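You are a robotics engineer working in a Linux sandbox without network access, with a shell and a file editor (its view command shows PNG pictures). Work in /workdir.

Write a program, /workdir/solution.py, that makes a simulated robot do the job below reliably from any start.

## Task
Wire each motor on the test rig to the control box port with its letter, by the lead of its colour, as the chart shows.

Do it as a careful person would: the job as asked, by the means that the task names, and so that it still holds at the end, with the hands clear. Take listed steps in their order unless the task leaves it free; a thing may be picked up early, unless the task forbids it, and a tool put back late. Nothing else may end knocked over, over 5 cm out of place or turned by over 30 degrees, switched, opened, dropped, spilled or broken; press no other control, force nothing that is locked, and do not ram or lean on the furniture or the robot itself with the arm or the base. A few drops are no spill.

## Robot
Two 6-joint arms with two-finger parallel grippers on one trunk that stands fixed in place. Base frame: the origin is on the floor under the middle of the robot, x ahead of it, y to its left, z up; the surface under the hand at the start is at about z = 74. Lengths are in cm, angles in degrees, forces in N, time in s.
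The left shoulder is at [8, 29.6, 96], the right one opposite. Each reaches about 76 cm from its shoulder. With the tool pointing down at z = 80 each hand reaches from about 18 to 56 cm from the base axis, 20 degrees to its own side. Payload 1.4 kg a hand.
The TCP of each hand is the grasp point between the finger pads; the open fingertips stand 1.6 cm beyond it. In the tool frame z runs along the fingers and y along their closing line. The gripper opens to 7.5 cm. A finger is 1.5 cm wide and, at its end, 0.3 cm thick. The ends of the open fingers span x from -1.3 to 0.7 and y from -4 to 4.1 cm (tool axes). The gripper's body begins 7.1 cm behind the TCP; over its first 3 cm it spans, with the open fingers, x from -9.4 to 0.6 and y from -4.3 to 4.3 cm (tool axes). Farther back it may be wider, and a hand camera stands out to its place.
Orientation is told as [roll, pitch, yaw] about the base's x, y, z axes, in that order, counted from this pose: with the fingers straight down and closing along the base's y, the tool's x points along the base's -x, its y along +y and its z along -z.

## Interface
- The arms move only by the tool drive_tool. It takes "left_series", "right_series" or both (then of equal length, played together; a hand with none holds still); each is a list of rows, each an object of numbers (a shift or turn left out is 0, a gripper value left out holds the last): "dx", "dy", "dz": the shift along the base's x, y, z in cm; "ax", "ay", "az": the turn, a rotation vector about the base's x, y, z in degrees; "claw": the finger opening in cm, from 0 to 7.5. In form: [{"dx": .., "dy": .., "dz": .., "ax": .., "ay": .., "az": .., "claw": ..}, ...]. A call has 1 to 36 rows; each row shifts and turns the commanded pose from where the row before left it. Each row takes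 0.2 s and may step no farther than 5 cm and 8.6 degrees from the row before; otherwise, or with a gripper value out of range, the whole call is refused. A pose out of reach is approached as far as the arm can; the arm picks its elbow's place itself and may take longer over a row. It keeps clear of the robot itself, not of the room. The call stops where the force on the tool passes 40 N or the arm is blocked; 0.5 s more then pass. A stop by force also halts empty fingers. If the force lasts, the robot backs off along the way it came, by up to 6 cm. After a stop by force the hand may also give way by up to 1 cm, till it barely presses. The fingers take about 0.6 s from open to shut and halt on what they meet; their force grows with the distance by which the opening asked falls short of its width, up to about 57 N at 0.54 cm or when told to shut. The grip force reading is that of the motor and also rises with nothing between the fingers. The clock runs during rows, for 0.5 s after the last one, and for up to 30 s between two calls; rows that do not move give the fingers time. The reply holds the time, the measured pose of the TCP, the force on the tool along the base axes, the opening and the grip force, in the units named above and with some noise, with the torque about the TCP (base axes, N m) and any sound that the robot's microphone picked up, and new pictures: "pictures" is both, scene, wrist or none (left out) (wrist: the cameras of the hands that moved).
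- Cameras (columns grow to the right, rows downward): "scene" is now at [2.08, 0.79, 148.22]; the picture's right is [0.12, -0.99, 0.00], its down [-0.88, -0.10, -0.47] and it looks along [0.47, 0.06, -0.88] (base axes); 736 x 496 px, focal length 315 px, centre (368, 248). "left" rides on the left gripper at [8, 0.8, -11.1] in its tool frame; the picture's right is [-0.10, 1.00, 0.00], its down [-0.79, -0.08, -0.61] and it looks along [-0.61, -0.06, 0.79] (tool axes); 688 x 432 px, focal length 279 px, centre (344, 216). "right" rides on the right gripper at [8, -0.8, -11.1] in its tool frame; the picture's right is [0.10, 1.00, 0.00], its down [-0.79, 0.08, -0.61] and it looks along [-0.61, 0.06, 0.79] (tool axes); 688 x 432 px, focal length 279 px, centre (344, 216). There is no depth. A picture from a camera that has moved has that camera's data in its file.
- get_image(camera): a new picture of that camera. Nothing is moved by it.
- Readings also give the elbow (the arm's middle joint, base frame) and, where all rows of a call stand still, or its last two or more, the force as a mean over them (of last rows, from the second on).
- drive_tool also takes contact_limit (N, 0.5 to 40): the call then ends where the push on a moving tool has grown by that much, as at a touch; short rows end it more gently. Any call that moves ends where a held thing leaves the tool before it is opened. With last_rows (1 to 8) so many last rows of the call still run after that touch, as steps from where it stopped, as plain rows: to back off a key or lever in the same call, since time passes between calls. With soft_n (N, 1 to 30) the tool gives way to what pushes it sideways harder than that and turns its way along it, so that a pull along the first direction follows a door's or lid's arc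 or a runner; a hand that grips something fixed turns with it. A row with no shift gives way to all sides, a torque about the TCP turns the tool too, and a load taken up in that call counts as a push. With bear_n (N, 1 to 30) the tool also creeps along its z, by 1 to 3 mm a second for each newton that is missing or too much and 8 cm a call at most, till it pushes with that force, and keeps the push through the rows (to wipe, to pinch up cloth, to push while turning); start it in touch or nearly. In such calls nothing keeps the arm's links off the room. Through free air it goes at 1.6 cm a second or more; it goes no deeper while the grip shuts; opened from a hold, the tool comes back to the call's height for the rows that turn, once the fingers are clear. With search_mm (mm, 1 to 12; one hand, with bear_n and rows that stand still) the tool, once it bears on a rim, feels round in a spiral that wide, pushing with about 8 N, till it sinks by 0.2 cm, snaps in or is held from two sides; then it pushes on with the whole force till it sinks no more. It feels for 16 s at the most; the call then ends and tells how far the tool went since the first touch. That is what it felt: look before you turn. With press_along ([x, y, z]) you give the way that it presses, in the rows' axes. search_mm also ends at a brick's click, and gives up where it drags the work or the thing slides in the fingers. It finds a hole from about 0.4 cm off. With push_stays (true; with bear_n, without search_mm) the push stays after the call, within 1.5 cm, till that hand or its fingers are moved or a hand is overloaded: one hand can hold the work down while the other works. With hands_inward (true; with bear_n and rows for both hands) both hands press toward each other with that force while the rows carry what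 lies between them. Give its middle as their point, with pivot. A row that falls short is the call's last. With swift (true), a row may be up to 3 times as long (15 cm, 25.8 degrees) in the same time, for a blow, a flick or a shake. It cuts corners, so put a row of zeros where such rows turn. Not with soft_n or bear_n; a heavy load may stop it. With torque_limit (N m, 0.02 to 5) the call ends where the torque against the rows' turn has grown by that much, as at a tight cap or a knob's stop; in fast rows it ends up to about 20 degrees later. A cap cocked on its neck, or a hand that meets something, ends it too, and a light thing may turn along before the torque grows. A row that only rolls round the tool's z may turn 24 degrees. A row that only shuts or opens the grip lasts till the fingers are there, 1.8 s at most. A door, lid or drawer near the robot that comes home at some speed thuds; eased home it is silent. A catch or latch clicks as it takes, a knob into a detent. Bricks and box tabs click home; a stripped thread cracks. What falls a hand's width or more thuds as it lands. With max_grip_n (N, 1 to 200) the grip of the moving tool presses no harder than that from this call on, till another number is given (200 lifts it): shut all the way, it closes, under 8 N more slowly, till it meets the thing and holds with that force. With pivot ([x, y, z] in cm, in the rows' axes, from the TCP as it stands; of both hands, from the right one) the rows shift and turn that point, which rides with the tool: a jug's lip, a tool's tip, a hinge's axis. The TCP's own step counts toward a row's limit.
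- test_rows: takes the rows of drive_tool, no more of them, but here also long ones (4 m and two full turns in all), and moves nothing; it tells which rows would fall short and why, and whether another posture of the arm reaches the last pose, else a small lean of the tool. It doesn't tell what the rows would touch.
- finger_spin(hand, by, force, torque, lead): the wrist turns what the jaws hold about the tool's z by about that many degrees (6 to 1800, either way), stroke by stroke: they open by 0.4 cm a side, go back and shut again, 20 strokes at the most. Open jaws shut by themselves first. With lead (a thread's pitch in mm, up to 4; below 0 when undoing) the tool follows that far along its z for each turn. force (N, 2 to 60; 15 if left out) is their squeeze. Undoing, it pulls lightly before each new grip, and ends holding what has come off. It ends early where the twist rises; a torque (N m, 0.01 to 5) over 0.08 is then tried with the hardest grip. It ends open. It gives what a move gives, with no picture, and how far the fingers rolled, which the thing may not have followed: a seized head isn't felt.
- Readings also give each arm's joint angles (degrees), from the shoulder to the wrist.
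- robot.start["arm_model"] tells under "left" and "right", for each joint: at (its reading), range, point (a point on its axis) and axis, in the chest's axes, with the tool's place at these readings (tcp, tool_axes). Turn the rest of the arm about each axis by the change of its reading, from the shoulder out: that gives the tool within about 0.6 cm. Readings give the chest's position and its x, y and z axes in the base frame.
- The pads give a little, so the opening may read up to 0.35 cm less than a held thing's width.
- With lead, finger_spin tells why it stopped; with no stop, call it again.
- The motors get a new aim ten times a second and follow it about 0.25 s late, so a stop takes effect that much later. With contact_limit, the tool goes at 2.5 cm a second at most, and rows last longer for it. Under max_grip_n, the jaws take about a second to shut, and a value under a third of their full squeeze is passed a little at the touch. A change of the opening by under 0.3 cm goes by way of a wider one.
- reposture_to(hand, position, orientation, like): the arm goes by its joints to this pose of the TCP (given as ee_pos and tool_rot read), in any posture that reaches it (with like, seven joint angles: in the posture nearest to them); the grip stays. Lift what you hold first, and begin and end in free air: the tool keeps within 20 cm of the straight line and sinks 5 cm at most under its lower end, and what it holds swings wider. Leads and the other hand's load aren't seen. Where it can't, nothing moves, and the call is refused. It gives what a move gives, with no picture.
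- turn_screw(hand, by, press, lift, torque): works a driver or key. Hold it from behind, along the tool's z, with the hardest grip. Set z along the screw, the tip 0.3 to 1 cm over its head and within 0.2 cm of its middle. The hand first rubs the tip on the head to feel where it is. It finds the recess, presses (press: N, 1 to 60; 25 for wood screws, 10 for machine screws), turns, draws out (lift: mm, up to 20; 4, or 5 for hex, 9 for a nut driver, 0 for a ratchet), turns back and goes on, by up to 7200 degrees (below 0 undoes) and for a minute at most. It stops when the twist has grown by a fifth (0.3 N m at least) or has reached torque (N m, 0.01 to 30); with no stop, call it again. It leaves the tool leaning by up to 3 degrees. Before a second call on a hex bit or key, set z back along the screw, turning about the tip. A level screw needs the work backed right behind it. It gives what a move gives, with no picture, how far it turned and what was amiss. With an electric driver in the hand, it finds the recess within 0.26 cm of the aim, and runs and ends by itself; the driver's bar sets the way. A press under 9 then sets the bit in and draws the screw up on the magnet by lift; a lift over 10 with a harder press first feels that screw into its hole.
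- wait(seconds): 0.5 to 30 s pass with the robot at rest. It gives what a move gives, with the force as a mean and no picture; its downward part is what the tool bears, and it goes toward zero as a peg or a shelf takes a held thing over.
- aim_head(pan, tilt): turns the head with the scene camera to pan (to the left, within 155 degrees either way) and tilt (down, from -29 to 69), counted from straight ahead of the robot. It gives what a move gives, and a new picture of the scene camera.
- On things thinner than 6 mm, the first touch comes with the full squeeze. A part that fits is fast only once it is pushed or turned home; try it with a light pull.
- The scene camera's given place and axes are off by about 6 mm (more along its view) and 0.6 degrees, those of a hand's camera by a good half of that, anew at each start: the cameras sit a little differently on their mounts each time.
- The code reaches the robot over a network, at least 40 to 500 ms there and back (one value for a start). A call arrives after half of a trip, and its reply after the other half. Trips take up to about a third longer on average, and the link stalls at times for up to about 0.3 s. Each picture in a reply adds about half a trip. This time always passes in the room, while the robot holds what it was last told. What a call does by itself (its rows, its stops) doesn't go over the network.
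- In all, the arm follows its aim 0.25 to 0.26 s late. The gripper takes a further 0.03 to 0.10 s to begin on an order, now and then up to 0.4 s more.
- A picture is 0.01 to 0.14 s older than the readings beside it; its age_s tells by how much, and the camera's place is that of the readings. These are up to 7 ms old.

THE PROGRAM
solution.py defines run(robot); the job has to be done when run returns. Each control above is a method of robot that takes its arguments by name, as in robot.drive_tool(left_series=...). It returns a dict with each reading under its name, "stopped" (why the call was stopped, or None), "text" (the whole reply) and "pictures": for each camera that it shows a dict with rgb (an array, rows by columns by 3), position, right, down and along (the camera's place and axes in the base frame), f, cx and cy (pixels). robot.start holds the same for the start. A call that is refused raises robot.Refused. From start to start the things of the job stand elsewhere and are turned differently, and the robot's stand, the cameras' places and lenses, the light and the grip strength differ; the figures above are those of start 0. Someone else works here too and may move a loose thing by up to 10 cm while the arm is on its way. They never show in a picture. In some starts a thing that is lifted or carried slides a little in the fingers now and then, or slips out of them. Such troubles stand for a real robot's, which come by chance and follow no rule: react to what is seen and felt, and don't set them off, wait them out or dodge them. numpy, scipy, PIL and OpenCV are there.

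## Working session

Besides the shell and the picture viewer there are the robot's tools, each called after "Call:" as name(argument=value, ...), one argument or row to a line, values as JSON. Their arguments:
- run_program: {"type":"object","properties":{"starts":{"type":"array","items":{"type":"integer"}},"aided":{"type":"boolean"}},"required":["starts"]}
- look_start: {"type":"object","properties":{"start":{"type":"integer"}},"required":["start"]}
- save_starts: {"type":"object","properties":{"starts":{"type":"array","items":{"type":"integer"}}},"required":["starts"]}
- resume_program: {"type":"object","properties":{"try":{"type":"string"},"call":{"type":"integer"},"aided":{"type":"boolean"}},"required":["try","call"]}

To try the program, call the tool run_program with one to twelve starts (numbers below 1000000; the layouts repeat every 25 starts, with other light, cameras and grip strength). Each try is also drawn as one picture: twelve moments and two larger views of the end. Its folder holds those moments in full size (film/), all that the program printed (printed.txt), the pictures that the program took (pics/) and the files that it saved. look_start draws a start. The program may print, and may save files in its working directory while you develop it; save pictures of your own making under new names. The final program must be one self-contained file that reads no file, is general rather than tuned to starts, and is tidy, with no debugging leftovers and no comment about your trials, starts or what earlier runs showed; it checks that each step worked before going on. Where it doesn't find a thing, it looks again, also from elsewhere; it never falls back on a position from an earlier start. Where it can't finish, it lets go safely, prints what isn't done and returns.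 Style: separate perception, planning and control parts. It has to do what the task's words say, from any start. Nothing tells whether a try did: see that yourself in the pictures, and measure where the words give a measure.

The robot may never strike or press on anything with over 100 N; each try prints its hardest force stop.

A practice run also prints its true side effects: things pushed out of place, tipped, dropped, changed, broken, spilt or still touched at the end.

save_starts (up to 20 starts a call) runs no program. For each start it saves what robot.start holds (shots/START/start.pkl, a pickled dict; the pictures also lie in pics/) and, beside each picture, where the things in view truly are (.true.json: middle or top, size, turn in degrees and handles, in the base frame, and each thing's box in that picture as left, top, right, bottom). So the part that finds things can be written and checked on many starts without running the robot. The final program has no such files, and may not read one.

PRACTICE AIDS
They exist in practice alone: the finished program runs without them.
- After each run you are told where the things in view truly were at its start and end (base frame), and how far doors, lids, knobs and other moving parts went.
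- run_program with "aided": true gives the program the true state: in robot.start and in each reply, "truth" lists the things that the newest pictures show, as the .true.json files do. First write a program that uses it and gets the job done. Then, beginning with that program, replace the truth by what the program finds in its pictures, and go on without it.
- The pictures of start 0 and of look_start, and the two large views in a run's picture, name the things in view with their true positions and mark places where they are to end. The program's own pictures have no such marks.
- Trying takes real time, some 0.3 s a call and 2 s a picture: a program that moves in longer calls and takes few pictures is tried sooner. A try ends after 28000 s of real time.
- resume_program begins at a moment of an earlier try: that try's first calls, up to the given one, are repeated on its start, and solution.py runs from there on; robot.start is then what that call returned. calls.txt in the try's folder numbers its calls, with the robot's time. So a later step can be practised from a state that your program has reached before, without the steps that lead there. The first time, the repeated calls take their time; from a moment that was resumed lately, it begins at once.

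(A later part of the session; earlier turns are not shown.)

```bash
cd /workdir && sed -n 521,1080p solution.py
```

```text
def fit_plug(image, camera, colour, pose, spread, radii=(5, 4, 3, 2, 1.5), spacing=0.2):
    """Refines a plug's pose on its outline. The spread is along and about the plug's own axes."""
    local = np.linalg.inv(pose) @ camera
    edges = Edges.along(outline(image, local, PLUG_HULL, colour, spacing, 0.5))
    fit = fit_edges(image, lambda step: (local, edges.moved(frame(step[:3], step[3:]))), np.diag(spread) ** 2, radii)
    return pose @ frame(fit.step[:3], fit.step[3:]), fit


def find_plug_near(image, camera, colour, expected, within):
    """The plug on the table that a hand's picture shows near an expected pose: (pose, on its side) or None."""
    scale = image.f / length(place_of(expected) - place_of(camera))
    peaks = colour_peaks(image.like[colour], 0.45 * scale, 0.35)
    places = image.on_level(camera, peaks, 0.65) if len(peaks) else np.zeros((0, 3))
    places = places[length(places - place_of(expected)) < within][:3]
    away = (places - place_of(camera)) * [1, 1, 0]
    matches = []
    for place in (*places, *(places + away / length(away)[:, None])):       # under glare only the near face has colour
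        matcher = PlugMatcher(image, camera, colour, place, gloss=0.75)
        for on_side in (False, True):
            pose, score = match_lying(matcher, place, on_side, yaw_of(expected))
            if score > 1.5:
                matches.append((score - 0.5 * length(place_of(pose - expected)), pose, on_side))
    if not matches:
        return None
    _, pose, on_side = max(matches, key=lambda match: match[0])
    spread = (0.5, 0.04, 0.5, 3, 8, 2) if on_side else (0.5, 0.5, 0.04, 3, 2, 8)
    return fit_plug(image, camera, colour, pose, spread)[0], on_side


def cover_on(image, camera, colour, plug):
    """How many square cm of other leads a hand's picture shows on a plug and close beside it."""
    zone, flat = np.zeros_like(image.hidden), lying(plug[0, 3], plug[1, 3], yaw_of(plug))
    fill(zone, image.project(camera, carry(flat, corners((-2.4, 1.4), (-1, 1), (-0.2, 0.6)))), 1)
    foreign = np.max([image.like[other] for other in COLOURS if other != colour], axis=0) > 0.7
    return (zone * foreign * (1 - image.hidden)).sum() * (length(place_of(plug) - place_of(camera)) / image.f) ** 2


def find_held_plug(image, mount, colour, expected):
    """The pose, in the tool's frame, of the plug between the fingers, or None.

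    It is taken to be about where it was, unless its outline fits much better where it may have slid to."""
    matcher = PlugMatcher(image, mount, colour, place_of(expected), reach=2.2, gloss=0.85)
    slide = np.array([0.15, 0.05, 0.3, 1, 8, 1])

    def score(steps, _):
        return matcher(expected @ frame(steps[:, :3], steps[:, 3:])) - 0.03 * ((steps / slide) ** 2).sum(1)

    step, match = search(score, slide, rounds=5, count=96)
    if match < 1.0:
        return None
    guesses = ((expected, (0.05, 0.04, 0.08, 0.7, 1.5, 1)),
               (expected @ frame(step[:3], step[3:]), (0.05, 0.05, 0.15, 1, 5, 1)))
    (still, as_still), (slid, as_slid) = (
        fit_plug(image, mount, colour, pose, spread, (4, 3, 2, 1.5), spacing=0.12) for pose, spread in guesses)
    pose, fit = (slid, as_slid) if as_slid.matched > as_still.matched + 3 else (still, as_still)
    return pose if fit.matched >= 6 else None


def sits_in_slot(image, camera, colour, y):
    """Whether a scene picture shows a plug of this colour at the slot."""
    body = carry(seat_pose(y), corners((-0.9, -0.2), (-0.3, 0.3), [0.5]))
    return sample(image.like[colour], image.project(camera, body)).mean() > 0.4


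def seat_error(image, camera, colour, y):
    """How far a hand's picture shows the rear of a plug off its place in a slot, or None where it is not seen."""
    pivot, rear = frame((0.3, y, SLOT_Z)), (-0.3 - 2 * PLUG_HALF[0]) * X
    local = np.linalg.inv(pivot) @ camera
    edges = Edges.along(outline(image, local, carry(np.linalg.inv(pivot) @ seat_pose(y), PLUG_HULL), colour, 0.15, 0.5))
    fit = fit_edges(image, lambda step: (local, edges.moved(frame(step[:3], step[3:]))),
                    np.diag([0.2, 0.05, 0.05, 3, 6, 6]) ** 2, (6, 5, 4, 3, 2, 1.5))
    sight = rear - place_of(local)
    shift = carry(frame(fit.step[:3], fit.step[3:]), [rear])[0] - rear
    return length(np.cross(shift, sight)) / length(sight) if fit.matched > 0.55 * len(edges.points) else None


def find_cables(image, camera, plugs):
    """For each colour, the places on the table that its cable covers, given the poses of its plugs.

    A cable is thinner than the picture's blur, so its colour is told by the way in which it tints the wood."""
    tints = [image.tint[colour].astype(np.float32) for colour in COLOURS]
    ridges = [np.minimum(tint, cv2.morphologyEx(tint, cv2.MORPH_TOPHAT, np.ones((7, 7)))) for tint in tints]
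    thin = np.max(ridges, axis=0) > 0.13
    hue = -np.diff(np.log(cv2.GaussianBlur(image.rgb, (0, 0), 0.8) + 8), axis=2)
    ground = cv2.medianBlur(np.clip(image.rgb, 0, 255).astype(np.uint8), 13) + 8.0
    shifts = (hue + np.diff(np.log(ground), axis=2)) @ np.array([CABLE_TINT[colour] for colour in COLOURS]).T
    kind = shifts.argmax(2)
    thin |= (cv2.morphologyEx(image.rgb[..., 0], cv2.MORPH_BLACKHAT, np.ones((5, 5))) > 40) & (shifts.max(2) > 0.07)
    table = (ground[..., 0] > np.maximum(110, 1.2 * ground[..., 2])) | (cv2.blur(image.like["vivid"], (9, 9)) > 0.1)
    inland = cv2.erode(np.uint8(table), np.ones((5, 5))) > 0
    places = {}
    for index, colour in enumerate(COLOURS):
        mask = np.uint8(thin & inland & (kind == index))
        _, labels, stats, _ = cv2.connectedComponentsWithStats(mask)
        rows, columns = np.nonzero(mask & (stats[labels, cv2.CC_STAT_AREA] > 7))
        pixels = np.c_[columns, rows] + 0.5
        points = image.on_level(camera, pixels, 0.4)
        if all(plug[2, 3] > SLOT_Z - 1 for plug in plugs[colour]):      # it hangs from its slots
            points = image.on_level(camera, pixels, 0.4 + 3 * ramp(points[:, :1], -16, -4))
        points = points[:, :2]
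        points = points[(points[:, 0] < -1) | (abs(points[:, 1]) > BOARD_HALF)]
        points = np.unique(np.round(points * 3) / 3, axis=0)
        ends = [carry(plug, np.outer(np.arange(-3, 2), X))[:, :2] for plug in plugs[colour]]
        places[colour] = linked(points, np.vstack(ends + [np.zeros((0, 2))]), gap=2.8)
    return places


def bend_of(plug, cable):
    """By how many degrees a cable turns counterclockwise on its way from a plug: about 180 from a left plug."""
    tree, turns = KDTree(cable), np.arange(-50, 51, 5)
    place, heading = carry(plug, [-2.4 * X])[0, :2], yaw_of(plug) + 180
    for _ in range(26):
        angles = np.radians(heading + turns)
        ways = np.c_[np.cos(angles), np.sin(angles)]
        gaps = tree.query(place + np.multiply.outer((0.7, 1.4, 2.1), ways), k=4)[0].mean((0, 2)) + 0.002 * abs(turns)
        if gaps.min() > 1.1:
            break
        place, heading = place + ways[gaps.argmin()], heading + turns[gaps.argmin()]
    return heading - yaw_of(plug) - 180


def linked(points, seeds, gap):
    """The seeds and those points that a chain of short gaps joins to them."""
    points = np.vstack([seeds, points])
    tree = KDTree(points)
    _, labels = connected_components(tree.sparse_distance_matrix(tree, gap), directed=False)
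    return points[np.isin(labels, labels[:len(seeds)])]


# ======================================================================================
# Planning
# ======================================================================================

class Kinematics:
    """One arm's joints, in the rig's frame."""

    STIFFNESS = np.array([80.0, 80.0, 80.0, 10.0, 10.0, 10.0])      # of the joints, N m a radian

    def __init__(self, model, chest):
        self.used = [i for i, axis in enumerate(model["axis"]) if length(np.array(axis)) > 0.5]
        self.home = np.array(model["at"])[self.used]
        self.limits = np.array(model["range"])[self.used].T
        self.points = carry(chest, np.array(model["point"])[self.used])
        axes = np.array(model["axis"])[self.used] @ chest[:3, :3].T
        self.axes = axes / length(axes)[:, None]
        tool = frame(model["tcp"])
        tool[:3, :3] = Rotation.from_matrix(np.array(model["tool_axes"]).T).as_matrix()
        self.tool = chest @ tool
        upper, fore = np.diff(self.points[1:4], axis=0)
        bend = np.degrees(np.arccos(upper @ fore / length(upper) / length(fore)))
        self.limits[0, 2] = max(self.limits[0, 2], self.home[2] - bend + 15)        # the elbow stays a little bent

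    def forward(self, joints):
        """The tool's pose and its Jacobian (cm and degrees for each degree)."""
        pose, axes, points = np.broadcast_to(np.eye(4), joints.shape[:-1] + (4, 4)), [], []
        for i, (axis, point) in enumerate(zip(self.axes, self.points)):
            axes.append(pose[..., :3, :3] @ axis)
            points.append(carry(pose, [point])[..., 0, :])
            pose = pose @ frame(point, (joints[..., i, None] - self.home[i]) * axis) @ frame(-point)
        pose, axes, points = pose @ self.tool, np.stack(axes, -2), np.stack(points, -2)
        levers = np.radians(np.cross(axes, place_of(pose)[..., None, :] - points))
        return pose, np.swapaxes(np.concatenate([levers, axes], -1), -1, -2)

    def inverse(self, poses, joints=None):
        """Joint angles for poses, and by how many degrees they stay off their limits (below 0: out of reach)."""
        joints = np.broadcast_to(self.home if joints is None else joints, poses.shape[:-2] + (6,))
        weight = np.array([1, 1, 1, 0.3, 0.3, 0.3])
        for _ in range(30):
            reached, jacobian = self.forward(joints)
            error, jacobian = step_between(reached, poses) * weight, jacobian * weight[:, None]
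            if length(error).max() < 0.01:
                break
            across = np.swapaxes(jacobian, -1, -2)
            change = np.linalg.solve(across @ jacobian + 3e-4 * np.eye(6), across @ error[..., None])[..., 0]
            joints = np.clip(joints + change / np.maximum(1, abs(change).max(-1, keepdims=True) / 20), *self.limits)
        room = np.minimum(joints - self.limits[0], self.limits[1] - joints).min(-1)
        return joints, np.where(length(error) < 0.1, room, -1)

    def sag(self, joints, force, point):
        """By how far the aim must lead the tool for the soft joints to push with this force at a point."""
        pose, jacobian = self.forward(joints)
        wrench = np.r_[force, np.radians(np.cross(point - place_of(pose), force))]
        torque = np.degrees(jacobian.T @ wrench) / 100
        return step_between(pose, self.forward(joints + np.degrees(torque / self.STIFFNESS))[0])


def make_grip(tilt, heading=0):
    """The tool in the plug's frame: fingertips beside the body, leaning toward the tongue by `tilt`."""
    grip = frame((0.1 - 2.25 * np.sin(np.radians(tilt + 2)), 0, 1.2), -tilt * Y)
    grip[:3, :3] = grip[:3, :3] @ FINGERS_DOWN
    return frame(turn=heading * Z) @ grip


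def aloft(x, y, z, yaw=0, pitch=0):
    """Pose of a plug in the air, with its tongue raised by `pitch`."""
    return frame((x, y, z), yaw * Z) @ frame(turn=-pitch * Y)


GRIP = make_grip(30)        # the only one with which the hand clears the rig at a slot
GRIPS = {"usual": GRIP, "steep": make_grip(8), "leaning back": make_grip(-15),
         "reversed": make_grip(25, 180), "steep and reversed": make_grip(0, 180)}
HOVER = np.array([-1.2, 0, 3.0])        # of the tool over its grasp, in level axes that turn with it
HAND_POINTS = np.vstack([corners((-9.4, -4.5, 0.7), (-5, 0, 5), (-6.5, -11)),       # gripper, camera and fingers
                         corners((5, 10.5), (-3.5, 3.5), (-8.5, -14)),
                         finger_points(3.4, 1), finger_points(3.4, -1)])
LONGEST_SPAN, EASY_SPAN, SEATED_SPAN, LEAST_GAP = 23.0, 17.0, 27.0, 4.5     # between a lead's plugs
WAITING_Y, LANE_WIDTH = max(MOTOR_Y) + 3, 10.0
HANGING = 44.0              # a lead that is held this high by one plug hangs free

# Where a plug may be laid. The crosswise spots are for turning one round that points backward.
SPOTS = lying(*np.array([*product((-7, -10, -13), np.arange(-25.5, 48, 1.5), (0, -25, 25)),
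                         *product([-12], np.arange(-24, 44, 1.5), (-80, 80))], float).T)

# Routes on which a hanging lead comes down in its natural U: the lower plug lands, then the hand backs off sideways.
LAYOUTS = np.array([[aloft(x, y + side * across, z, -side * yaw, pitch) for x, across, z, yaw, pitch in (
    (-8, 1, HANGING, 10, 40), (-8.5, 5, 35, 10, 35), (-9.5, 11, 26, 10, 25), (-9.5, 15, 16, 6, 10), (-8, 15, 7, 0, 0),
    (-7, 13, PLUG_HALF[2], 0, 0))] for side in (1, -1) for y in np.arange(-26, 47, 2.0) if -26 <= y + 13 * side <= 47])


def heading_of(tools):
    """The yaw of the way that the hand's camera faces."""
    return yaw_of(tools @ frame(turn=90 * Z)) - 90


def hover_over(grasp):
    return shifted(grasp, carry(frame(turn=np.multiply.outer(heading_of(grasp), Z)), [HOVER])[..., 0, :])


def clear_of_rig(tools):
    points = carry(tools, HAND_POINTS)
    x, y, z = np.moveaxis(points, -1, 0)
    height = np.select([x > 9, x > 1.3, x > -0.2, x > -0.8], [22, DISC_TOP + 0.6, BOX_TOP + 0.3, BOARD_TOP + 0.2], -1)
    return ~((abs(y) < BOARD_HALF + 1) & (z < height)).any(-1)


def gap_at_slot(held, y):
    """How far the fingers will stay off the top edge of the socket at y when the plug that they hold is home."""
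    x, _, z = carry(seat_pose(y) @ np.linalg.inv(held), FINGER[4:6]).T
    return -np.interp(BOX_TOP if abs(y) < BOX_HALF else BLOCK_TOP, z, x)


def in_a_slot(plug):
    return abs(plug[2, 3] - SLOT_Z) < 0.6 and plug[0, 3] > -TONGUE_TIP - 0.3 and abs(plug[1, 3]) < BOARD_HALF


def much_alike(plugs, plug):
    change = step_between(plugs, plug)
    return (length(change[:, :3]) < 2.5) & (length(change[:, 3:]) < 45)


def past_lane(plugs, lane):
    """How far plugs lie to the left of a lane's edge, which slants as a seated cable does."""
    return plugs[:, 1, 3] - lane - 0.5 * np.clip(plugs[:, 0, 3] + 7, -6, 0)


@dataclass
class Lead:
    colour: str
    slots: tuple                # the y of its left and right slot
    seated: list                # whether a plug is home in each
    loose: tuple = ()           # poses of its other plugs, from left to right
    cable: np.ndarray = None    # places that it covers

    @property
    def done(self):
        return all(self.seated)

    @property
    def homed(self):
        return [seat_pose(y) for y, seated in zip(self.slots, self.seated) if seated]

    @property
    def plugs(self):
        return sorted([*self.loose, *self.homed], key=lambda plug: -plug[1, 3])

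    @property
    def found(self):
        return len(self.plugs) == 2

    @property
    def y(self):
        return np.mean([plug[1, 3] for plug in self.loose] or self.slots)

    @property
    def looped(self):
        """Whether the cable crosses itself: its plugs have changed sides, or it bends nearly all the way round."""
< truncated lines 287-293 >
...      """1 for the plug at the left end of the lead's U, -1 for the other."""
        bend = bend_of(plug, self.cable)
        return np.sign(bend if abs(bend) > 80 else -carry(np.linalg.inv(plug), [(*self.cable.mean(0), 0)])[0, 1])

    def gaps_to(self, other):
        """How far each place of its cable is from the other's."""
        return KDTree(other.cable).query(self.cable)[0] if len(self.cable) and len(other.cable) else np.array([np.inf])

    def touches(self, other):
        return (self.gaps_to(other) < 0.8).sum() >= 3

    def reaches_into(self, other):
        if len(other.cable) < 3:
            return False
        loop = cv2.convexHull(other.cable.astype(np.float32))
        return sum(cv2.pointPolygonTest(loop, tuple(place), True) > 1.5 for place in self.cable) >= 5


@dataclass
class Move:
    colour: str
    side: str           # the arm
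    plug: np.ndarray    # where the plug is
    grip: np.ndarray    # the tool in the plug's frame, once it is held
    skew: float         # by how far the fingers turn the plug as they shut
    spot: np.ndarray    # where the plug is to be laid; with a slot, only if it doesn't go in
    slot: object = None     # 0 or 1 where the plug is to go into the lead's left or right slot
    route: tuple = ()   # poses of the plug on its way, where the whole lead is to be lifted
    failed: bool = False
    covered: bool = False   # whether it failed as another lead lay across the plug
    insist: bool = False    # whether the plug is to be taken even so


class Planner:
    """Chooses the next move of a plug.

    A lead that lies under another would hook it on its way, and a cable that is drawn past loose plugs
    sweeps them along. So the leads for the right half of the rig first go and wait beyond its left end.
    Then each lead in turn is walked to its slots, over nothing but leads that are already in.
    A lead that is caught, looped or out of reach is lifted clear by one plug and laid out afresh."""

    def __init__(self, arms, leads):
        self.arms, self.leads = arms, leads
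        self.ways = list(product(arms, GRIPS))
        self.reach_costs = {}
        self.moves = []
        self.beneath = set()        # pairs of colours of which the first may lie under the second
        self.hooked = set()         # those of them of which one has dragged the other
        self.before = {}            # the leads as they lay before the last move
        self.way_is_clear = False

    # ------------------------------------------------------------------------ costs

    def reach_cost(self, way, plugs, margin):
        """What it costs to have a plug in these poses with an arm and a grip; infinite where it can't be."""
        side, grip = way
        tools = plugs @ GRIPS[grip]
        cost = np.full(plugs.shape[:-2], np.inf)
        worth = clear_of_rig(tools) & (np.cos(np.radians(heading_of(tools))) > -0.65) \
            & (self.arms[side].gap_to_body(hover_over(tools)) > 0.5 + margin / 20)
        if worth.any():
            room = self.arms[side].room_at(tools[worth])
            cost[worth] = np.where(room > margin, 0.3 * ramp(room, margin + 15, margin), np.inf)
        return cost

    def kept_cost(self, way, plugs, margin):
        """The reach cost for a constant set of poses."""
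        key = way, id(plugs)
        if key not in self.reach_costs:
            self.reach_costs[key] = self.reach_cost(way, plugs, margin)
        return self.reach_costs[key]

    def visits(self, colour, plug):
        """The earlier moves that went for a plug at this place."""
        return [move for move in self.moves if move.colour == colour and length(place_of(move.plug - plug)) < 2.5]

    def pick_cost(self, way, lead, plug):
        """The cost of taking a plug where it is, and the best skew of the grip."""
        skews = np.array([0] if in_a_slot(plug) else [0, -12, 12, -25, 25])
        cost = self.reach_cost(way, nudged(plug, np.outer(skews, np.r_[0, 0, 0, Z])), margin=3) + (skews / 30) ** 2
        for move in self.visits(lead.colour, plug):
            same = move.side == way[0] and move.grip is GRIPS[way[1]]
            likeness = 0.3 + same * (0.3 + 0.3 * (skews == move.skew))
            cost = cost + likeness * (1 if move.failed else 0.3) + 4 * move.covered
        foreign = np.vstack([other.cable for other in self.leads if other is not lead])
        x, y, _ = carry(np.linalg.inv(plug), np.c_[foreign, 0 * foreign[:, 0]]).T
        covered = ramp(((abs(x + 0.5) < 1.7) & (abs(y) < 1.4)).sum(), 1, 6)
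        return cost.min() + 0.4 * (way[1] != "usual") + 2 * covered, skews[cost.argmin()]

    def clutter(self, lead):
        """For each spot, the cost of what lies near it or between it and the lead."""
        cost = 0.15 * (yaw_of(SPOTS) / 25) ** 2 + 0.01 * abs(SPOTS[:, 0, 3] + 9)
        footprint = carry(SPOTS, np.outer((-2.2, -0.8, 0.6, 1.8), X))[..., None, :2]
        for other in self.leads:
            if other is lead:
                continue
            if len(other.cable):
                cost = cost + 8 * ramp(length(footprint - other.cable[::3]).min((1, 2)), 3.4, 1.0) ** 2
            raised = other.cable[other.cable[:, 0] > -10]
            if any(other.seated) and len(raised):       # a finger that meets the cable here levers its plug askew
                near = ramp(length(footprint[:, :3] - raised).min(1), 3.2, 1.6) * ramp(raised[:, 0], -10, -6)
                cost = cost + 3 * near.max(1)
            for plug in other.loose:
                gap = length(footprint - carry(plug, np.outer((-1.2, 0.2, 1.6), X))[:, :2]).min((1, 2))
                beyond = (SPOTS[:, 1, 3] - plug[1, 3]) * np.sign(other.y - lead.y)
                cost = cost + np.where(gap < 2.6, np.inf, 0.6 * ramp(gap, 4.5, 2.6)) + 0.6 * ramp(beyond, -4, 0)
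        return cost

    @staticmethod
    def strains(nodes):
        """For each end, the cost of its arriving at each of its nodes with the other end at each of that one's."""
        apart = place_of(nodes[0])[:, None, :2] - place_of(nodes[1])[None, :, :2]
        span, longest = length(apart), np.full(apart.shape[:2], LONGEST_SPAN)
        longest[-1, :] = longest[:, -1] = LONGEST_SPAN + 1
        crossing = np.interp(apart[..., 1], (-1, 1, 2.5, 3.5, 6), (26, 6, 6, 0.4, 0))
        cramp = np.where(span < LEAST_GAP, np.inf, crossing)
        beside_loose = cramp + 0.4 * ramp(span, EASY_SPAN, LONGEST_SPAN) + 1.5 * np.maximum(span - longest, 0)
        beside_seated = cramp + np.where(span > SEATED_SPAN, np.inf, ramp(span, EASY_SPAN, SEATED_SPAN))
        left, right = beside_loose.copy(), beside_loose.T.copy()
        left[:, -1], right[:, -1] = beside_seated[:, -1], beside_seated[-1, :]
        return left, right

    # ------------------------------------------------------------------------ kinds of move

    def walk(self, lead, lane):
        """The first of the cheapest series of moves that seats a lead, or takes it to the left of a lane's edge.

        Each end goes from where it lies (node 0) over spots, and at last to its slot (the last node)."""
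        if not lead.found:
            return None
        ends = [None if seated else lead.loose[0] for seated in lead.seated] if any(lead.seated) else lead.loose
        clutter = self.clutter(lead)
        nodes, take, put, skews = [], [{}, {}], [{}, {}], {}
        for end, (plug, y) in enumerate(zip(ends, lead.slots)):
            seat = seat_pose(y)[None]
            nodes.append(seat if plug is None else np.concatenate([plug[None], SPOTS, seat]))
            for way in self.ways if plug is not None else ():
                first, skews[end, way] = self.pick_cost(way, lead, plug)
                usual = way[1] == "usual"
                if usual or np.isfinite(first):
                    spots = self.kept_cost(way, SPOTS, margin=15)
                    home = self.arms[way[0]].seating_cost(y) if usual and lane is None else np.inf
                    take[end][way] = np.r_[first, spots + (0 if usual else np.inf), np.inf]
                    put[end][way] = 1 + np.r_[np.inf, np.where(much_alike(SPOTS, plug), np.inf, spots + clutter), home]

        arrival = self.strains(nodes)
        to_go = np.full(arrival[0].shape, np.inf)
        if lane is None:
            to_go[-1, -1] = 0
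        else:
            past = [past_lane(poses, lane) for poses in nodes]
            to_go = np.add.outer(*(np.where(room >= 0, 0.02 * room, np.inf) for room in past))
        best = (np.inf,)
        for _ in range(6):
            for end, table in enumerate((to_go, to_go.T)):
                for way in take[end]:
                    onward = table + arrival[end] + put[end][way][:, None]
                    np.minimum(table, take[end][way][:, None] + onward.min(0), out=table)
                    if take[end][way][0] + onward[:, 0].min() < best[0]:
                        best = (take[end][way][0] + onward[:, 0].min(), end, way, onward[:, 0].argmin())
        if np.isinf(best[0]):
            return None
        _, end, way, node = best
        slot = end if node == len(nodes[end]) - 1 else None
        if slot is not None:
            away = length(place_of(nodes[end]) - place_of(nodes[end][-1]))
            node = (put[end][way] + arrival[end][:, 0] + 0.1 * away)[:-1].argmin()
        return Move(lead.colour, way[0], ends[end], GRIPS[way[1]], skews[end, way], nodes[end][node], slot)

    def lifts(self, lead, aim):
        """Costs and moves that lift a whole lead clear by one plug and lay it out afresh, near y = aim."""
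        first, last = LAYOUTS[:, [0, -1], 1, 3].T
        crowd = 0.03 * abs((first + last) / 2 - aim)
        for other in self.leads:
            if other is not lead and len(other.cable):
                inside = ramp(abs(other.cable[:, 1] - (0.45 * first + 0.55 * last)[:, None]), 12, 8).mean(1)
                crowd = crowd + 5 * inside
        for plug in lead.homed or lead.loose:
            aside = np.array([0, 5, -5, 10, -10, 16, -16])
            rises = np.array([[aloft(-13, y - shift / 2, 22, 0, 20), aloft(-13, y, HANGING, 0, 45)]
                              for shift, y in zip(aside, lead.cable[:, 1].mean() + aside)])
            twisted = (last - first) * lead.side_of(plug) < 0
            for way in product(self.arms, ("usual", "steep")):
                pick, skew = self.pick_cost(way, lead, plug)
                if np.isfinite(pick):
                    rise = self.reach_cost(way, rises, margin=5).sum(1) + 0.02 * abs(aside)
                    layout = self.kept_cost(way, LAYOUTS, margin=5).mean(1) + crowd + 3 * twisted
                    *route, spot = *rises[rise.argmin()], *LAYOUTS[layout.argmin()]
                    move = Move(lead.colour, way[0], plug, GRIPS[way[1]], skew, spot, route=route)
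                    yield pick + rise.min() + layout.min(), move

    def shifts(self, lead):
        """Costs and moves that merely put a plug where it is easier to take."""
        for way, plug in product(self.ways, lead.loose):
            pick, skew = self.pick_cost(way, lead, plug)
            if np.isfinite(pick):
                away = length(place_of(SPOTS) - place_of(plug))
                put = self.kept_cost(way, SPOTS, margin=15) + self.clutter(lead) + 0.1 * abs(away - 8)
                yield pick + put.min(), Move(lead.colour, way[0], plug, GRIPS[way[1]], skew, SPOTS[put.argmin()])

    def side_for(self, y):
        """The arm that reaches a slot best."""
        return min(self.arms, key=lambda side: self.arms[side].seating_cost(y) - 0.01 * self.arms[side].sign * y)

    def pressing(self, lead, y):
        """The move that presses home a plug that is in its slot."""
        side, plug = self.side_for(y), seat_pose(y)
        away = length(place_of(SPOTS - plug))
        put = self.kept_cost((side, "usual"), SPOTS, margin=15) + self.clutter(lead) + 0.2 * away
        return Move(lead.colour, side, plug, GRIP, 0, SPOTS[put.argmin()], lead.slots.index(y))

    @staticmethod
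    def cheapest(options):
        cost, move = min(options, key=lambda option: option[0], default=(np.inf, None))
        return move if np.isfinite(cost) else None

    # ------------------------------------------------------------------------ what comes next

    def note_layers(self):
        """Keeps track of which lead may lie under which."""
        for lead, other in combinations(self.leads, 2):
            if self.moves and self.moves[-1].colour == other.colour:
                lead, other = other, lead
            self.note_pair(lead, other)
        self.before = {lead.colour: copy(lead) for lead in self.leads}

    def note_pair(self, lead, other):
        """A lead that was carried onto another lies on top, unless it has dragged that one along."""
        pairs = {(lead.colour, other.colour), (other.colour, lead.colour)}
        moved = bool(self.moves) and self.moves[-1].colour == lead.colour
        lifted = moved and self.moves[-1].route and not self.moves[-1].failed
        if lifted or not lead.touches(other):
            self.hooked -= pairs
        elif moved and self.was_dragged(other):
            self.hooked |= pairs

        is_new = not pairs & self.beneath
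        if pairs <= self.hooked:
            self.beneath |= pairs
        elif not (lead.reaches_into(other) or other.reaches_into(lead)):
            self.beneath -= pairs
        elif moved and (is_new or lifted) and self.has_stayed(other):
            self.beneath = (self.beneath - pairs) | {(other.colour, lead.colour)}
        elif is_new:
            self.beneath |= pairs

    def has_stayed(self, lead):
        return np.median(lead.gaps_to(self.before[lead.colour])) < 4

    def was_dragged(self, lead):
        before = self.before[lead.colour]
        if any(lead.seated) or not (lead.found and before.found):
            return False
        shifts = length(place_of(np.array(lead.plugs) - np.array(before.plugs)))
        return shifts.max() > 1.5 or np.percentile(lead.gaps_to(before), 80) > 2

    def agenda(self):
        """The leads that are still to be moved, the most urgent first, each with its lane if it has to wait."""
        left = sorted((lead for lead in self.leads if not lead.done and sum(lead.slots) > 0), key=lambda lead: -lead.y)
        right = sorted((lead for lead in self.leads if not lead.done and sum(lead.slots) < 0), key=lambda lead: lead.y)
        lanes = [(lead, WAITING_Y + LANE_WIDTH * i) for i, lead in enumerate(right)]
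        in_the_way = [(lead, lane) for lead, lane in reversed(lanes) if not any(lead.seated)
                      and not (lead.found and (past_lane(np.array(lead.loose), lane) > -1.5).all())]
        self.way_is_clear |= not in_the_way or any(any(lead.seated) for lead in self.leads)
        started_first = sorted(left + right, key=lambda lead: not any(lead.seated))
        return ([] if self.way_is_clear else in_the_way) + [(lead, None) for lead in started_first]

    def is_covered(self, move):
```

```bash
cd /workdir && sed -n 1081,1400p solution.py
```

```text
        return any(visit.covered for visit in self.visits(move.colour, move.plug))

    def move_for(self, lead, lane):
        """The next step of a lead's walk or, where something is in its way, a lift of it or of what lies on it."""
        failed = [move.failed for move in self.moves if move.colour == lead.colour]
        stuck = failed[::-1][:3 + sum(lead.seated)] == [True] * (3 + sum(lead.seated))
        free = not any(lead.seated)
        above = [other for other in self.leads if free and (lead.colour, other.colour) in self.beneath]
        step = self.walk(lead, lane)
        if step and not (stuck or above or self.is_covered(step) or free and lead.looped):
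            return step
        aim = np.mean(lead.slots) if lane is None else lane + 2
        options = list(self.lifts(lead, aim))
        for other in above:
            if not any(other.seated):
                options += [(cost + 0.8, move) for cost, move in self.lifts(other, lead.y - 18 * np.sign(aim - lead.y))]
        return self.cheapest(options) or step or self.cheapest(self.shifts(lead))

    def next_move(self):
        """The next move, or None where no lead that is still to be wired has one."""
        def setbacks(item):
            return sum(move.failed and move.colour == item[0].colour for move in self.moves) // 8

        self.note_layers()
        for lead, lane in sorted(self.agenda(), key=setbacks):
            move = self.move_for(lead, lane)
            if move is not None:
                move.insist = self.is_covered(move)
                self.moves.append(move)
                return move
        return None


# ======================================================================================
# Control
# ======================================================================================

FAST, CARRY, GENTLE = 4.5, 2.0, 0.7         # cm a row
CARRY_HEIGHT, CARRY_X = 5.3, -6.5           # of a plug's middle on its way
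HELD_WIDTH, SIDE_WIDTH = (1.3, 1.66), (0.9, 1.25)
RELEASE_WIDTH = 4.2                         # lets a plug swing round between the fingers without wedging
BODY_X = 15.6                               # the front of the robot's own base plate, in the base frame
PUSHES = (7, 0.2), (15, 0.45), (21, 0)      # forces, each with the depth that allows the next
SIGHT_SLOPE = 0.4                           # the hand's camera sees a held plug's tongue from this steeply above


class Setback(Exception):
    """A move did not go as it should; the hand is to let go and the table be looked at anew."""


def line(start, goal, speed):
    """The poses, one for each row, that lead straight from a start to a goal."""
    step = step_between(start, goal)
    count = max(1, int(np.ceil(max(length(step[:3]) / speed, length(step[3:]) / min(8, 4 * speed)))))
    return list(nudged(start, np.outer(np.arange(1, count + 1) / count, step)))


class Arm:
    """Moves one hand by its true pose in the rig's frame, which its camera keeps track of.

    The readings are off by a misplacement of the rig and by joint offsets. A Kalman filter learns both."""

    LOCAL_ERROR = np.diag([0.15, 0.15, 0.15, 0.3, 0.5, 0.3]) ** 2

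    def __init__(self, robot, side):
        self.robot, self.side, self.sign = robot, side, 1 if side == "left" else -1
        self.base = np.eye(4)       # the base frame in the rig's
        self.kinematics = self.mount = None
        self.offsets = np.zeros(12)
        self.covariance = np.diag([1.2, 1.2, 1.2, 0.1, 0.1, 1.5, 1.0, 0.8, 0.8, 2.5, 2.0, 3.0]) ** 2
        self.residual, self.residual_place = np.zeros(6), np.zeros(3)
        self.located = False        # whether the last look showed the rig
        self.seating_costs = {}
        self.reply = robot.start
        self.pops = 0               # how often a plug was heard to come out of its catch

    def set_rig(self, rig):
        start = self.robot.start
        chest = frame(start["chest position"])
        chest[:3, :3] = np.array(start["chest axes"]).T
        self.base = np.linalg.inv(rig)
        self.kinematics = Kinematics(start["arm_model"][self.side], self.base @ chest)

    # ------------------------------------------------------------------------ where the hand is

    @property
    def reading(self):
        pose = frame(self.reply[self.side + "_ee_pos"])
        turn = Rotation.from_euler("xyz", self.reply[self.side + "_tool_rot"], degrees=True)
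        pose[:3, :3] = turn.as_matrix() @ FINGERS_DOWN
        return self.base @ pose

    @property
    def joints(self):
        return np.array(self.reply[self.side + "_joint angles"])[self.kinematics.used]

    @property
    def width(self):
        return self.reply[self.side + "_gripper_width"]

    def heard(self, *sounds):
        return any(sound in str(self.reply.get("heard")) for sound in sounds)

    @property
    def pose(self):
        return nudged(self.reading, self.error_at(self.joints))

    @property
    def camera(self):
        return self.pose @ self.mount

    def sensitivity(self, joints):
        """How the pose's error depends on the filter's offsets."""
        pose, jacobian = self.kinematics.forward(joints)
        of_rig = np.eye(6)
        of_rig[:3, 3:] = np.radians(np.cross(np.eye(3), place_of(pose))).T
        return np.hstack([of_rig, jacobian]), place_of(pose)

    def error_at(self, joints):
        sensitivity, place = self.sensitivity(joints)
        return sensitivity @ self.offsets + self.residual * np.exp(-(length(place - self.residual_place) / 12) ** 2)

    def reading_for(self, pose):
        reading = nudged(pose, -self.error_at(self.joints))
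        return nudged(pose, -self.error_at(self.kinematics.inverse(reading, self.joints)[0]))

    def look(self, plugs=()):
        """Finds the hand's pose from the rig in a picture of its camera, and gives that picture.

        `plugs` are the poses of plugs that cover parts of the rig."""
        picture = (self.reply.get("pictures") or {}).get(self.side)
        image = Image(picture or self.robot.get_image(camera=self.side)["pictures"][self.side])
        if self.mount is None:
            given = np.linalg.inv(self.reading) @ self.base @ image.given_pose
            mount, share = calibrate_mount(image, given, self.width)
            if share < 0.6:
                raise Setback("the fingers' outline is not clear")
            self.mount = mount
        image = image.without(self.mount, [finger_points(self.width + 0.12, side) for side in (1, -1)] + [HAND_BODY])
        sensitivity, place = self.sensitivity(self.joints)
        spread = sensitivity @ self.covariance @ sensitivity.T + self.LOCAL_ERROR
        bare = image.without(self.camera, [carry(plug, PLUG_HULL) for plug in plugs])
        pose, fit = locate_hand(bare, self.pose, self.mount, spread)
        self.located = fit.matched >= max(30, 0.45 * fit.visible)
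        if self.located:
            error = step_between(self.reading, pose)
            noise = 2 * np.linalg.inv(fit.information + 0.1 * np.linalg.inv(spread))
            gain = self.covariance @ sensitivity.T @ np.linalg.inv(spread + noise)
            self.offsets = self.offsets + gain @ (error - sensitivity @ self.offsets)
            self.covariance = self.covariance - gain @ sensitivity @ self.covariance + 1e-3 * np.eye(12)
            self.residual, self.residual_place = error - sensitivity @ self.offsets, place
        return image

    # ------------------------------------------------------------------------ what it can reach

    def rough_readings(self, poses):
        return np.linalg.inv(frame(self.offsets[:3], self.offsets[3:6])) @ poses

    def room_at(self, poses):
        """By how many degrees the joints stay off their limits at these true poses."""
        joints, room = self.kinematics.inverse(self.rough_readings(poses))
        low, high = self.kinematics.limits
        return np.minimum(room, np.minimum(joints - self.offsets[6:] - low, high - joints + self.offsets[6:]).min(-1))

    def gap_to_body(self, poses):
        return carry(np.linalg.inv(self.base) @ self.rough_readings(poses), HAND_POINTS)[..., 0].min(-1) - BODY_X

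    def can_reach(self, pose):
        return self.room_at(pose) > 0 and self.gap_to_body(pose) > 0 and clear_of_rig(pose)

    def seating_cost(self, y):
        if y not in self.seating_costs:
            room = self.room_at(seat_pose(y) @ GRIP)
            self.seating_costs[y] = 1.5 * ramp(room, 25, 2) if room > 2 else np.inf
        return self.seating_costs[y]

    # ------------------------------------------------------------------------ moving

    def drive(self, path, claw=None, picture=False):
        """Shifts the arm's aim by the steps between the poses of a path. Tells whether all of them ran."""
        steps = step_between(np.array(path[:-1]), np.array(path[1:])).reshape(-1, 2, 3) @ self.base[:3, :3]
        rows = [dict(zip(("dx", "dy", "dz", "ax", "ay", "az"), map(float, step.ravel()))) for step in steps]
        if claw is not None:
            rows[0]["claw"] = float(claw)
        while rows:
            batch, rows = rows[:36], rows[36:]
            pictures = "wrist" if picture and not rows else "none"
            try:
                self.reply = self.robot.drive_tool(**{self.side + "_series": batch}, pictures=pictures)
            except self.robot.Refused as refusal:
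                raise Setback(f"a move was refused ({refusal})") from refusal
            self.pops += self.heard("pop")
            if self.reply["stopped"]:
                return False
        return True

    def follow(self, legs, claw=None, picture=False, rest=0):
        """Moves along straight legs, each a reading and a speed. Tells whether the hand got there."""
        path = [self.reading]
        for reading, speed in legs:
            path += line(path[-1], reading, speed)
        ran = self.drive(path + path[-1:] * rest, claw, picture)
        lag = step_between(self.reading, path[-1])
        return ran and length(lag[:3]) < 2.5 and length(lag[3:]) < 9

    def go(self, *legs, **options):
        """Moves along straight legs, each a true pose and a speed."""
        if not self.follow([(self.reading_for(pose), speed) for pose, speed in legs], **options):
            raise Setback(f"the {self.side} arm fell short")

    def settle(self, goal, tolerance, tries):
        """Works the hand toward a pose against the joints' friction. Gives the shift that is left."""
        for _ in range(tries):
            error = step_between(self.pose, goal)
            if (abs(error[:3]) < tolerance).all():
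                break
            if not self.follow([(nudged(self.reading, 0.8 * error), GENTLE)], rest=1):
                raise Setback(f"the {self.side} arm is held up")
        return step_between(self.pose, goal)[:3]

    def set_claw(self, width):
        self.drive([self.reading] * 2, claw=width)

    def park(self):
        """Takes the hand up and aside, out of the scene camera's view of the table."""
        aside = frame((24, 57, 100), 25 * Z) if self.side == "left" else frame((24, -47, 100))
        goal = self.base @ aside @ frame(turn=160 * Y)
        for forward in (0, 2, 4):
            legs, reading = [], self.reading
            if reading[2, 3] < 12 and self.kinematics:
                ahead = forward - 2 * ramp(self.pose[0, 3], -7, -4)
                legs = [(shifted(reading, (ahead, 0, 2.5)), 1.2), (shifted(reading, (ahead, 0, 8)), FAST)]
            if self.follow(legs + [(goal, FAST)]):
                return True
        return False


class Hand:
    """What one arm does with a plug."""

    def __init__(self, arm, leads):
        self.arm, self.leads = arm, leads
        self.colour = self.held = None      # of the plug in the fingers; its pose in the tool's frame

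    def look(self):
        homed = [plug for lead in self.leads for plug in lead.homed]
        return self.arm.look(homed + ([] if self.held is None else [self.plug]))

    def calibrate(self):
        """Lets the camera find the open fingers and the rig."""
        arm = self.arm
        middle = -arm.base[1, 3]
        for x, y, z in ((-13, 8, 13), (-12, 13, 11), (-14, 4, 15)):
            y = arm.sign * max(y, -arm.sign * middle - 3)
            try:
                arm.go((frame((x, y, z)) @ GRIP, FAST), claw=7.5, picture=True, rest=1)
                arm.look()
            except Setback:
                continue
            if arm.located:
                break
        arm.park()

    def close_in(self, move, opening):
        """Brings the open hand over the move's plug, and gives the pose from which to grasp it."""
        arm, plug = self.arm, move.plug

        def grasp_of(plug):
            return (plug if in_a_slot(plug) else lying(plug[0, 3], plug[1, 3], yaw_of(plug) + move.skew)) @ move.grip

        hover = hover_over(grasp_of(plug))
        arm.go((shifted(hover, 5 * Z), FAST), (hover, CARRY), claw=opening, picture=True, rest=1)
        for _ in range(3):
            image = self.look()
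            if in_a_slot(plug):
                break
            found = find_plug_near(image, arm.camera, move.colour, plug, within=3.0)
            if not move.insist and cover_on(image, arm.camera, move.colour, found[0] if found else plug) > 0.55:
                move.covered = True
                raise Setback(f"another lead lies across the {move.colour} plug")
            if found is None:
                raise Setback(f"the {move.colour} plug is not where it was")
            change = step_between(grasp_of(plug), grasp_of(found[0]))
            plug, on_side = found
            if not arm.can_reach(grasp_of(plug)):
                raise Setback(f"the {move.colour} plug can't be reached this way")
            if length(change[:3]) < 1.5 and abs(change[5]) < 15:
                break
            arm.go((hover_over(grasp_of(plug)), CARRY), picture=True, rest=1)
        return grasp_of(plug)

    def take(self, move, opening):
        """Grasps the move's plug and tells whether it lay on its side."""
        arm, grasp = self.arm, self.close_in(move, opening)
        arm.go((shifted(grasp, 1.6 * Z), 1.2), (grasp, GENTLE), rest=1)
        left = arm.settle(grasp, np.array([0.2, 0.25, 0.2]), tries=2)
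        if left[2] < -0.7:
            raise Setback("the fingers rest on something")
        arm.set_claw(0)
        self.colour = move.colour
        self.held = np.linalg.inv(move.grip)
        self.held[[0, 2], 3] = (np.linalg.inv(arm.pose) @ grasp @ self.held)[[0, 2], 3]
        if SIDE_WIDTH[0] < arm.width < SIDE_WIDTH[1]:
            return True
        self.check_grip()
        return False

    def draw_back(self):
        """Draws the plug straight back if it is at a slot."""
        arm, pops = self.arm, self.arm.pops
        for distance in (3, 1.5, 1.5):
            if in_a_slot(self.plug):
                arm.follow([(shifted(arm.reading, -distance * X), GENTLE)], rest=1)
        arm.pops = pops
        if in_a_slot(self.plug):
            raise Setback(f"the {self.colour} plug is stuck")

    def check_grip(self):
        if not HELD_WIDTH[0] < self.arm.width < HELD_WIDTH[1]:
            raise Setback(f"the fingers don't hold the {self.colour} plug")
```

```bash
cd /workdir && sed -n 1401,1704p solution.py
```

```text
    def see_held(self):
        held = find_held_plug(self.look(), self.arm.mount, self.colour, self.held)
        if held is None:
            raise Setback(f"the {self.colour} plug is not seen in the fingers")
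        self.held = held

    def tool_for(self, plug):
        return plug @ np.linalg.inv(self.held)

    @property
    def plug(self):
        return self.arm.pose @ self.held

    @property
    def tip(self):
        return carry(self.plug, [TONGUE_TIP * X])[0]

    def way_to(self, goal):
        """Legs that lift the plug and carry it over other leads to above a goal."""
        legs = []
        for plug in (self.plug, goal):
            above = plug.copy()
            above[2, 3] = CARRY_HEIGHT
            if abs(plug[1, 3]) < BOARD_HALF + 3:
                above[0, 3] = min(plug[0, 3], CARRY_X)
            legs.append((self.tool_for(above), CARRY if legs else 1.2))
        return legs

    def lay_down(self, spot):
        arm = self.arm
        low = self.tool_for(shifted(spot, 0.2 * Z))
        arm.go(*self.way_to(spot), (shifted(low, Z), 1.2), (low, GENTLE), rest=1)
        arm.settle(low, np.array([1.5, 1.5, 0.35]), tries=1)
        self.let_go()

    def lay_out(self, route, spot):
        """Lifts the whole lead and lays it down anew."""
        arm = self.arm
        legs = [(self.tool_for(plug), 2.5) for plug in route]
        arm.go(self.way_to(spot)[0], *legs[:2], rest=5)
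        arm.go(legs[2], rest=8)
        arm.go(*legs[3:])
        self.lay_down(spot)

    def roll_flat(self, direction):
        """Tips a plug that lies on its side over onto a broad face."""
        arm, plug = self.arm, self.plug
        for roll in (50 * direction, -50 * direction):
            tipped = shifted(plug, 0.55 * Z) @ frame(turn=roll * X)
            if arm.can_reach(self.tool_for(tipped)):
                legs = (shifted(plug, 1.3 * Z), GENTLE), (shifted(tipped, 0.9 * Z), CARRY), (tipped, GENTLE)
                arm.go(*((self.tool_for(pose), speed) for pose, speed in legs), rest=1)
                return self.let_go()
        raise Setback("the plug can't be tipped over here")

    def let_go(self):
        self.arm.set_claw(RELEASE_WIDTH)
        self.colour = self.held = None

    def give_up(self, spot):
        """Lays down what the fingers may hold aloft, and opens them."""
        if self.held is not None and self.arm.width > 0.2 and self.plug[2, 3] > 1.8 and not in_a_slot(self.plug):
            with suppress(Setback):
                self.lay_down(spot)
        self.let_go()

    # ------------------------------------------------------------------------ plugging in

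    def plug_in(self, y):
        """Seats the held plug in the slot at y and lets go of it.

        The camera tells the way to the tongue better than its distance, so it comes in along the line of sight."""
        arm = self.arm

        def before(gap, offset=(0, 0.04)):
            return frame((-TONGUE_TIP - gap, y + offset[0], SLOT_Z + SIGHT_SLOPE * gap + offset[1]))

        arm.go(*self.way_to(before(3)), (self.tool_for(before(1.4)), 1.2), picture=True, rest=1)
        for misses, offset in enumerate(((0, 0.04), (0, 0.1), (0, -0.1), (0.12, 0.04), (-0.12, 0.04))):
            self.sight(y, most_slip=0.9 if misses < 2 else 0.35)
            arm.go((self.tool_for(before(0.6, offset)), GENTLE), picture=True, rest=1)
            self.sight(y, most_slip=0.9)
            left = arm.settle(self.tool_for(before(0.3, offset)), np.array([0.15, 0.06, 0.06]), tries=4)
            arm.go((self.tool_for(before(-0.25, offset)), 0.2), rest=1)
            arm.settle(self.tool_for(before(-0.1, offset)), np.array([0.5, 0.13, 0.13]), tries=2)
            if self.push(y):
                return self.let_go()
            self.draw_back()
            arm.go((self.tool_for(before(1.4)), GENTLE), picture=True, rest=1)
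        raise Setback(f"the {self.colour} plug does not go in")

    def sight(self, y, most_slip):
        """Measures hand and plug anew before the slot at y."""
        self.check_grip()
        self.see_held()
        slip = step_between(np.eye(4), GRIP @ self.held)
        if not self.arm.located:
            raise Setback("the rig is not seen")
        if gap_at_slot(self.held, y) < 0.05 or length(slip[:3]) > most_slip or abs(slip[4]) > 22 * most_slip:
            raise Setback(f"the {self.colour} plug has slid in the fingers")

    def push(self, y, stages=PUSHES):
        """Pushes the plug ahead and eases off again, harder each time it has sunk in. Tells whether it clicked."""
        arm = self.arm
        first = self.tip[0]
        for force, least in stages:
            start, joints = arm.reading, arm.joints
            lever = place_of(arm.kinematics.forward(joints)[0]) + self.tip - place_of(arm.pose)
            ahead = line(start, nudged(shifted(start, 0.3 * X), arm.kinematics.sag(joints, force * X, lever)), 1.0)
            ran = arm.drive([start] + ahead + ahead[-1:] + ahead[::-2] + [start] * 2)
            depth, *astray = self.tip - (0, y, SLOT_Z)
            if arm.heard("snap", "click"):
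                return True
            if not ran or length(astray) > 0.4 or depth < least and depth - first < 0.7 * least:
                break
        return False

    def holds_fast(self):
        """Whether the plug stays in its slot under a light pull."""
        arm, first = self.arm, self.tip[0]
        back = line(arm.reading, shifted(arm.reading, -X), 0.5)
        arm.drive([arm.reading] + back + back[-1:])
        came = first - self.tip[0]
        arm.drive(back[::-1] + [shifted(back[-1], X)])
        return came < 0.45

    def press_home(self, y):
        """Sets the plug that is held in the slot at y straight and makes sure that it is fast."""
        if self.push(y, PUSHES[:2]) or self.holds_fast():
            return self.let_go()
        self.draw_back()
        self.plug_in(y)

    def inspect(self, slots):
        """Those of two neighbouring slots, each a lead and a y, whose plug is not seen straight and home."""
        arm = self.arm
        view = frame((-4, np.mean([y for _, y in slots]), 8.5)) @ make_grip(25)
        arm.go((shifted(view, (-1, 0, 3)), FAST), (view, CARRY), claw=7.5, picture=True, rest=1)
        image = self.look()
        errors = [seat_error(image, arm.camera, lead.colour, y) for lead, y in slots]
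        return [slot for slot, error in zip(slots, errors) if not arm.located or error is None or error > 0.2]


class Job:
    """Looks, plans and acts until all leads are in."""

    HEAD_AIMS = ((8, 58), (20, 52), (-12, 52), (0, 66))
    MOST_MOVES = 70

    def __init__(self, robot):
        self.robot = robot
        self.arms = {side: Arm(robot, side) for side in ("left", "right")}
        self.leads = []
        self.hands = {side: Hand(arm, self.leads) for side, arm in self.arms.items()}
        self.planner = None
        self.aim = self.rig = None      # of the head; the rig's pose as the scene camera tells it with that aim
        self.rolls = 0
        self.doubtful, self.pressed = set(), []     # slots whose plugs may have come loose; those pressed home again

    def overlook(self, aim):
        """A scene picture with the head so aimed and the camera's pose, or None where the rig is not in it."""
        if aim == self.aim:
            image = Image(self.robot.get_image(camera="scene")["pictures"]["scene"])
        else:
            image = Image(self.robot.aim_head(pan=aim[0], tilt=aim[1])["pictures"]["scene"])
            self.rig, match = find_rig(image)
            self.aim = aim if match > 0.55 else None
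        return None if self.aim is None else (image, np.linalg.inv(self.rig) @ image.given_pose)

    def prepare(self):
        for arm in self.arms.values():
            arm.park()
        for view in filter(None, map(self.overlook, self.HEAD_AIMS)):
            motors = motor_places(*view)
            if len(set(motors.values())) == len(COLOURS):
                break
        else:
            raise Setback("the rig is not found")
        for colour, letter in LETTER_OF.items():
            slots = sorted((motors[colour], PORT_Y[letter]), reverse=True)
            self.leads.append(Lead(colour, tuple(slots), [False, False]))
        for side, arm in self.arms.items():
            arm.set_rig(self.rig)
            self.hands[side].calibrate()
        self.planner = Planner({side: arm for side, arm in self.arms.items() if arm.mount is not None}, self.leads)

    def survey(self):
        """Finds all plugs and cables in a new scene picture; where a plug is missed, with the head turned."""
        missed = list(self.leads)
        for image, camera in filter(None, map(self.overlook, self.HEAD_AIMS)):
            for lead in missed:
                filled = [sits_in_slot(image, camera, lead.colour, y) for y in lead.slots]
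                in_slots = [seat_pose(y) for y in np.compress(filled, lead.slots)]
                lead.seated = [there and home for there, home in zip(filled, lead.seated)]
                loose = [seat_pose(y) for y, there, home in zip(lead.slots, filled, lead.seated) if there and not home]
                loose += find_loose_plugs(image, camera, lead.colour, in_slots)
                lead.loose = sorted(loose, key=lambda plug: -plug[1, 3])
            cables = find_cables(image, camera, {lead.colour: lead.plugs for lead in self.leads})
            for lead in self.leads:
                lead.cable = cables[lead.colour]
            missed = [lead for lead in missed if not lead.found]
            if not missed:
                break

    def opening_for(self, plug):
        """How wide the fingers may open beside the other plugs."""
        others = [carry(np.linalg.inv(plug) @ other, corners((-1.2, 0, 1.2), (-0.8, 0.8), [0]))
                  for lead in self.leads for other in lead.plugs if not np.allclose(other, plug)]
        points = np.vstack(others + [9 * Y])
        return float(np.clip(2 * abs(points[abs(points[:, 0]) < 2.0, 1]).min() - 1.4, 2.4, 3.2))

    def carry_out(self, move):
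        hand = self.hands[move.side]
        try:
            if hand.take(move, self.opening_for(move.plug)):
                self.rolls += 1
                move.failed = True
                hand.roll_flat((-1) ** self.rolls)
            elif move.route:
                hand.draw_back()
                hand.lay_out(move.route, move.spot)
            elif move.slot is None:
                hand.draw_back()
                hand.lay_down(move.spot)
            else:
                lead = next(lead for lead in self.leads if lead.colour == move.colour)
                y = lead.slots[move.slot]
                lead.seated[move.slot] = False
                if in_a_slot(move.plug) and abs(move.plug[1, 3] - y) < 1:
                    hand.press_home(y)
                else:
                    hand.draw_back()
                    hand.plug_in(y)
                lead.seated[move.slot] = True
        except Setback as setback:
            print(f"Trying anew: {setback}.")
            move.failed = True
            hand.give_up(move.spot)
        self.retire(hand.arm)

    def retire(self, arm):
        if not arm.park():
            raise Setback(f"the {arm.side} arm is stuck")
        if arm.pops:
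            arm.pops = 0
            self.doubtful |= {y for lead in self.leads for y in np.compress(lead.seated, lead.slots)}

    def inspect(self):
        """Looks closely at all plugs, and presses home one that is in doubt. Tells whether none was."""
        slots = sorted(((lead, y) for lead in self.leads for y in lead.slots), key=lambda slot: -slot[1])
        for pair in () if self.doubtful else zip(slots[::2], slots[1::2]):
            hand = self.hands[self.planner.side_for(np.mean([y for _, y in pair]))]
            try:
                unsure = hand.inspect(pair)
            except Setback:
                unsure = pair
            self.doubtful |= {y for _, y in unsure if self.pressed.count(y) < 2}
            self.retire(hand.arm)
        for lead, y in slots:
            if y in self.doubtful:
                move = self.planner.pressing(lead, y)
                self.carry_out(move)
                if not move.failed:
                    self.pressed.append(y)
                    self.doubtful.discard(y)
                return False
        return True

    def work(self):
        self.prepare()
        for _ in range(self.MOST_MOVES):
            self.survey()
            if all(lead.done for lead in self.leads):
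                if self.inspect():
                    return
                continue
            move = self.planner.next_move()
            if move is None:
                raise Setback("no plug is found within reach")
            self.carry_out(move)
        raise Setback("too many moves were needed")

    def stand_down(self):
        """Opens both hands and takes them away."""
        for hand in self.hands.values():
            with suppress(Setback):
                hand.let_go()
                hand.arm.park()

    def left_undone(self):
        unwired = [colour for colour in COLOURS if not any(lead.done and lead.colour == colour for lead in self.leads)]
        return ", ".join(f"wiring the {colour} motor" for colour in unwired) or "the last check of the plugs"


def run(robot):
    job = Job(robot)
    try:
        job.work()
    except Setback as setback:
        job.stand_down()
        print(f"Stopped, as {setback}. Not done: {job.left_undone()}.")
    else:
        print("All four motors are wired.")
```

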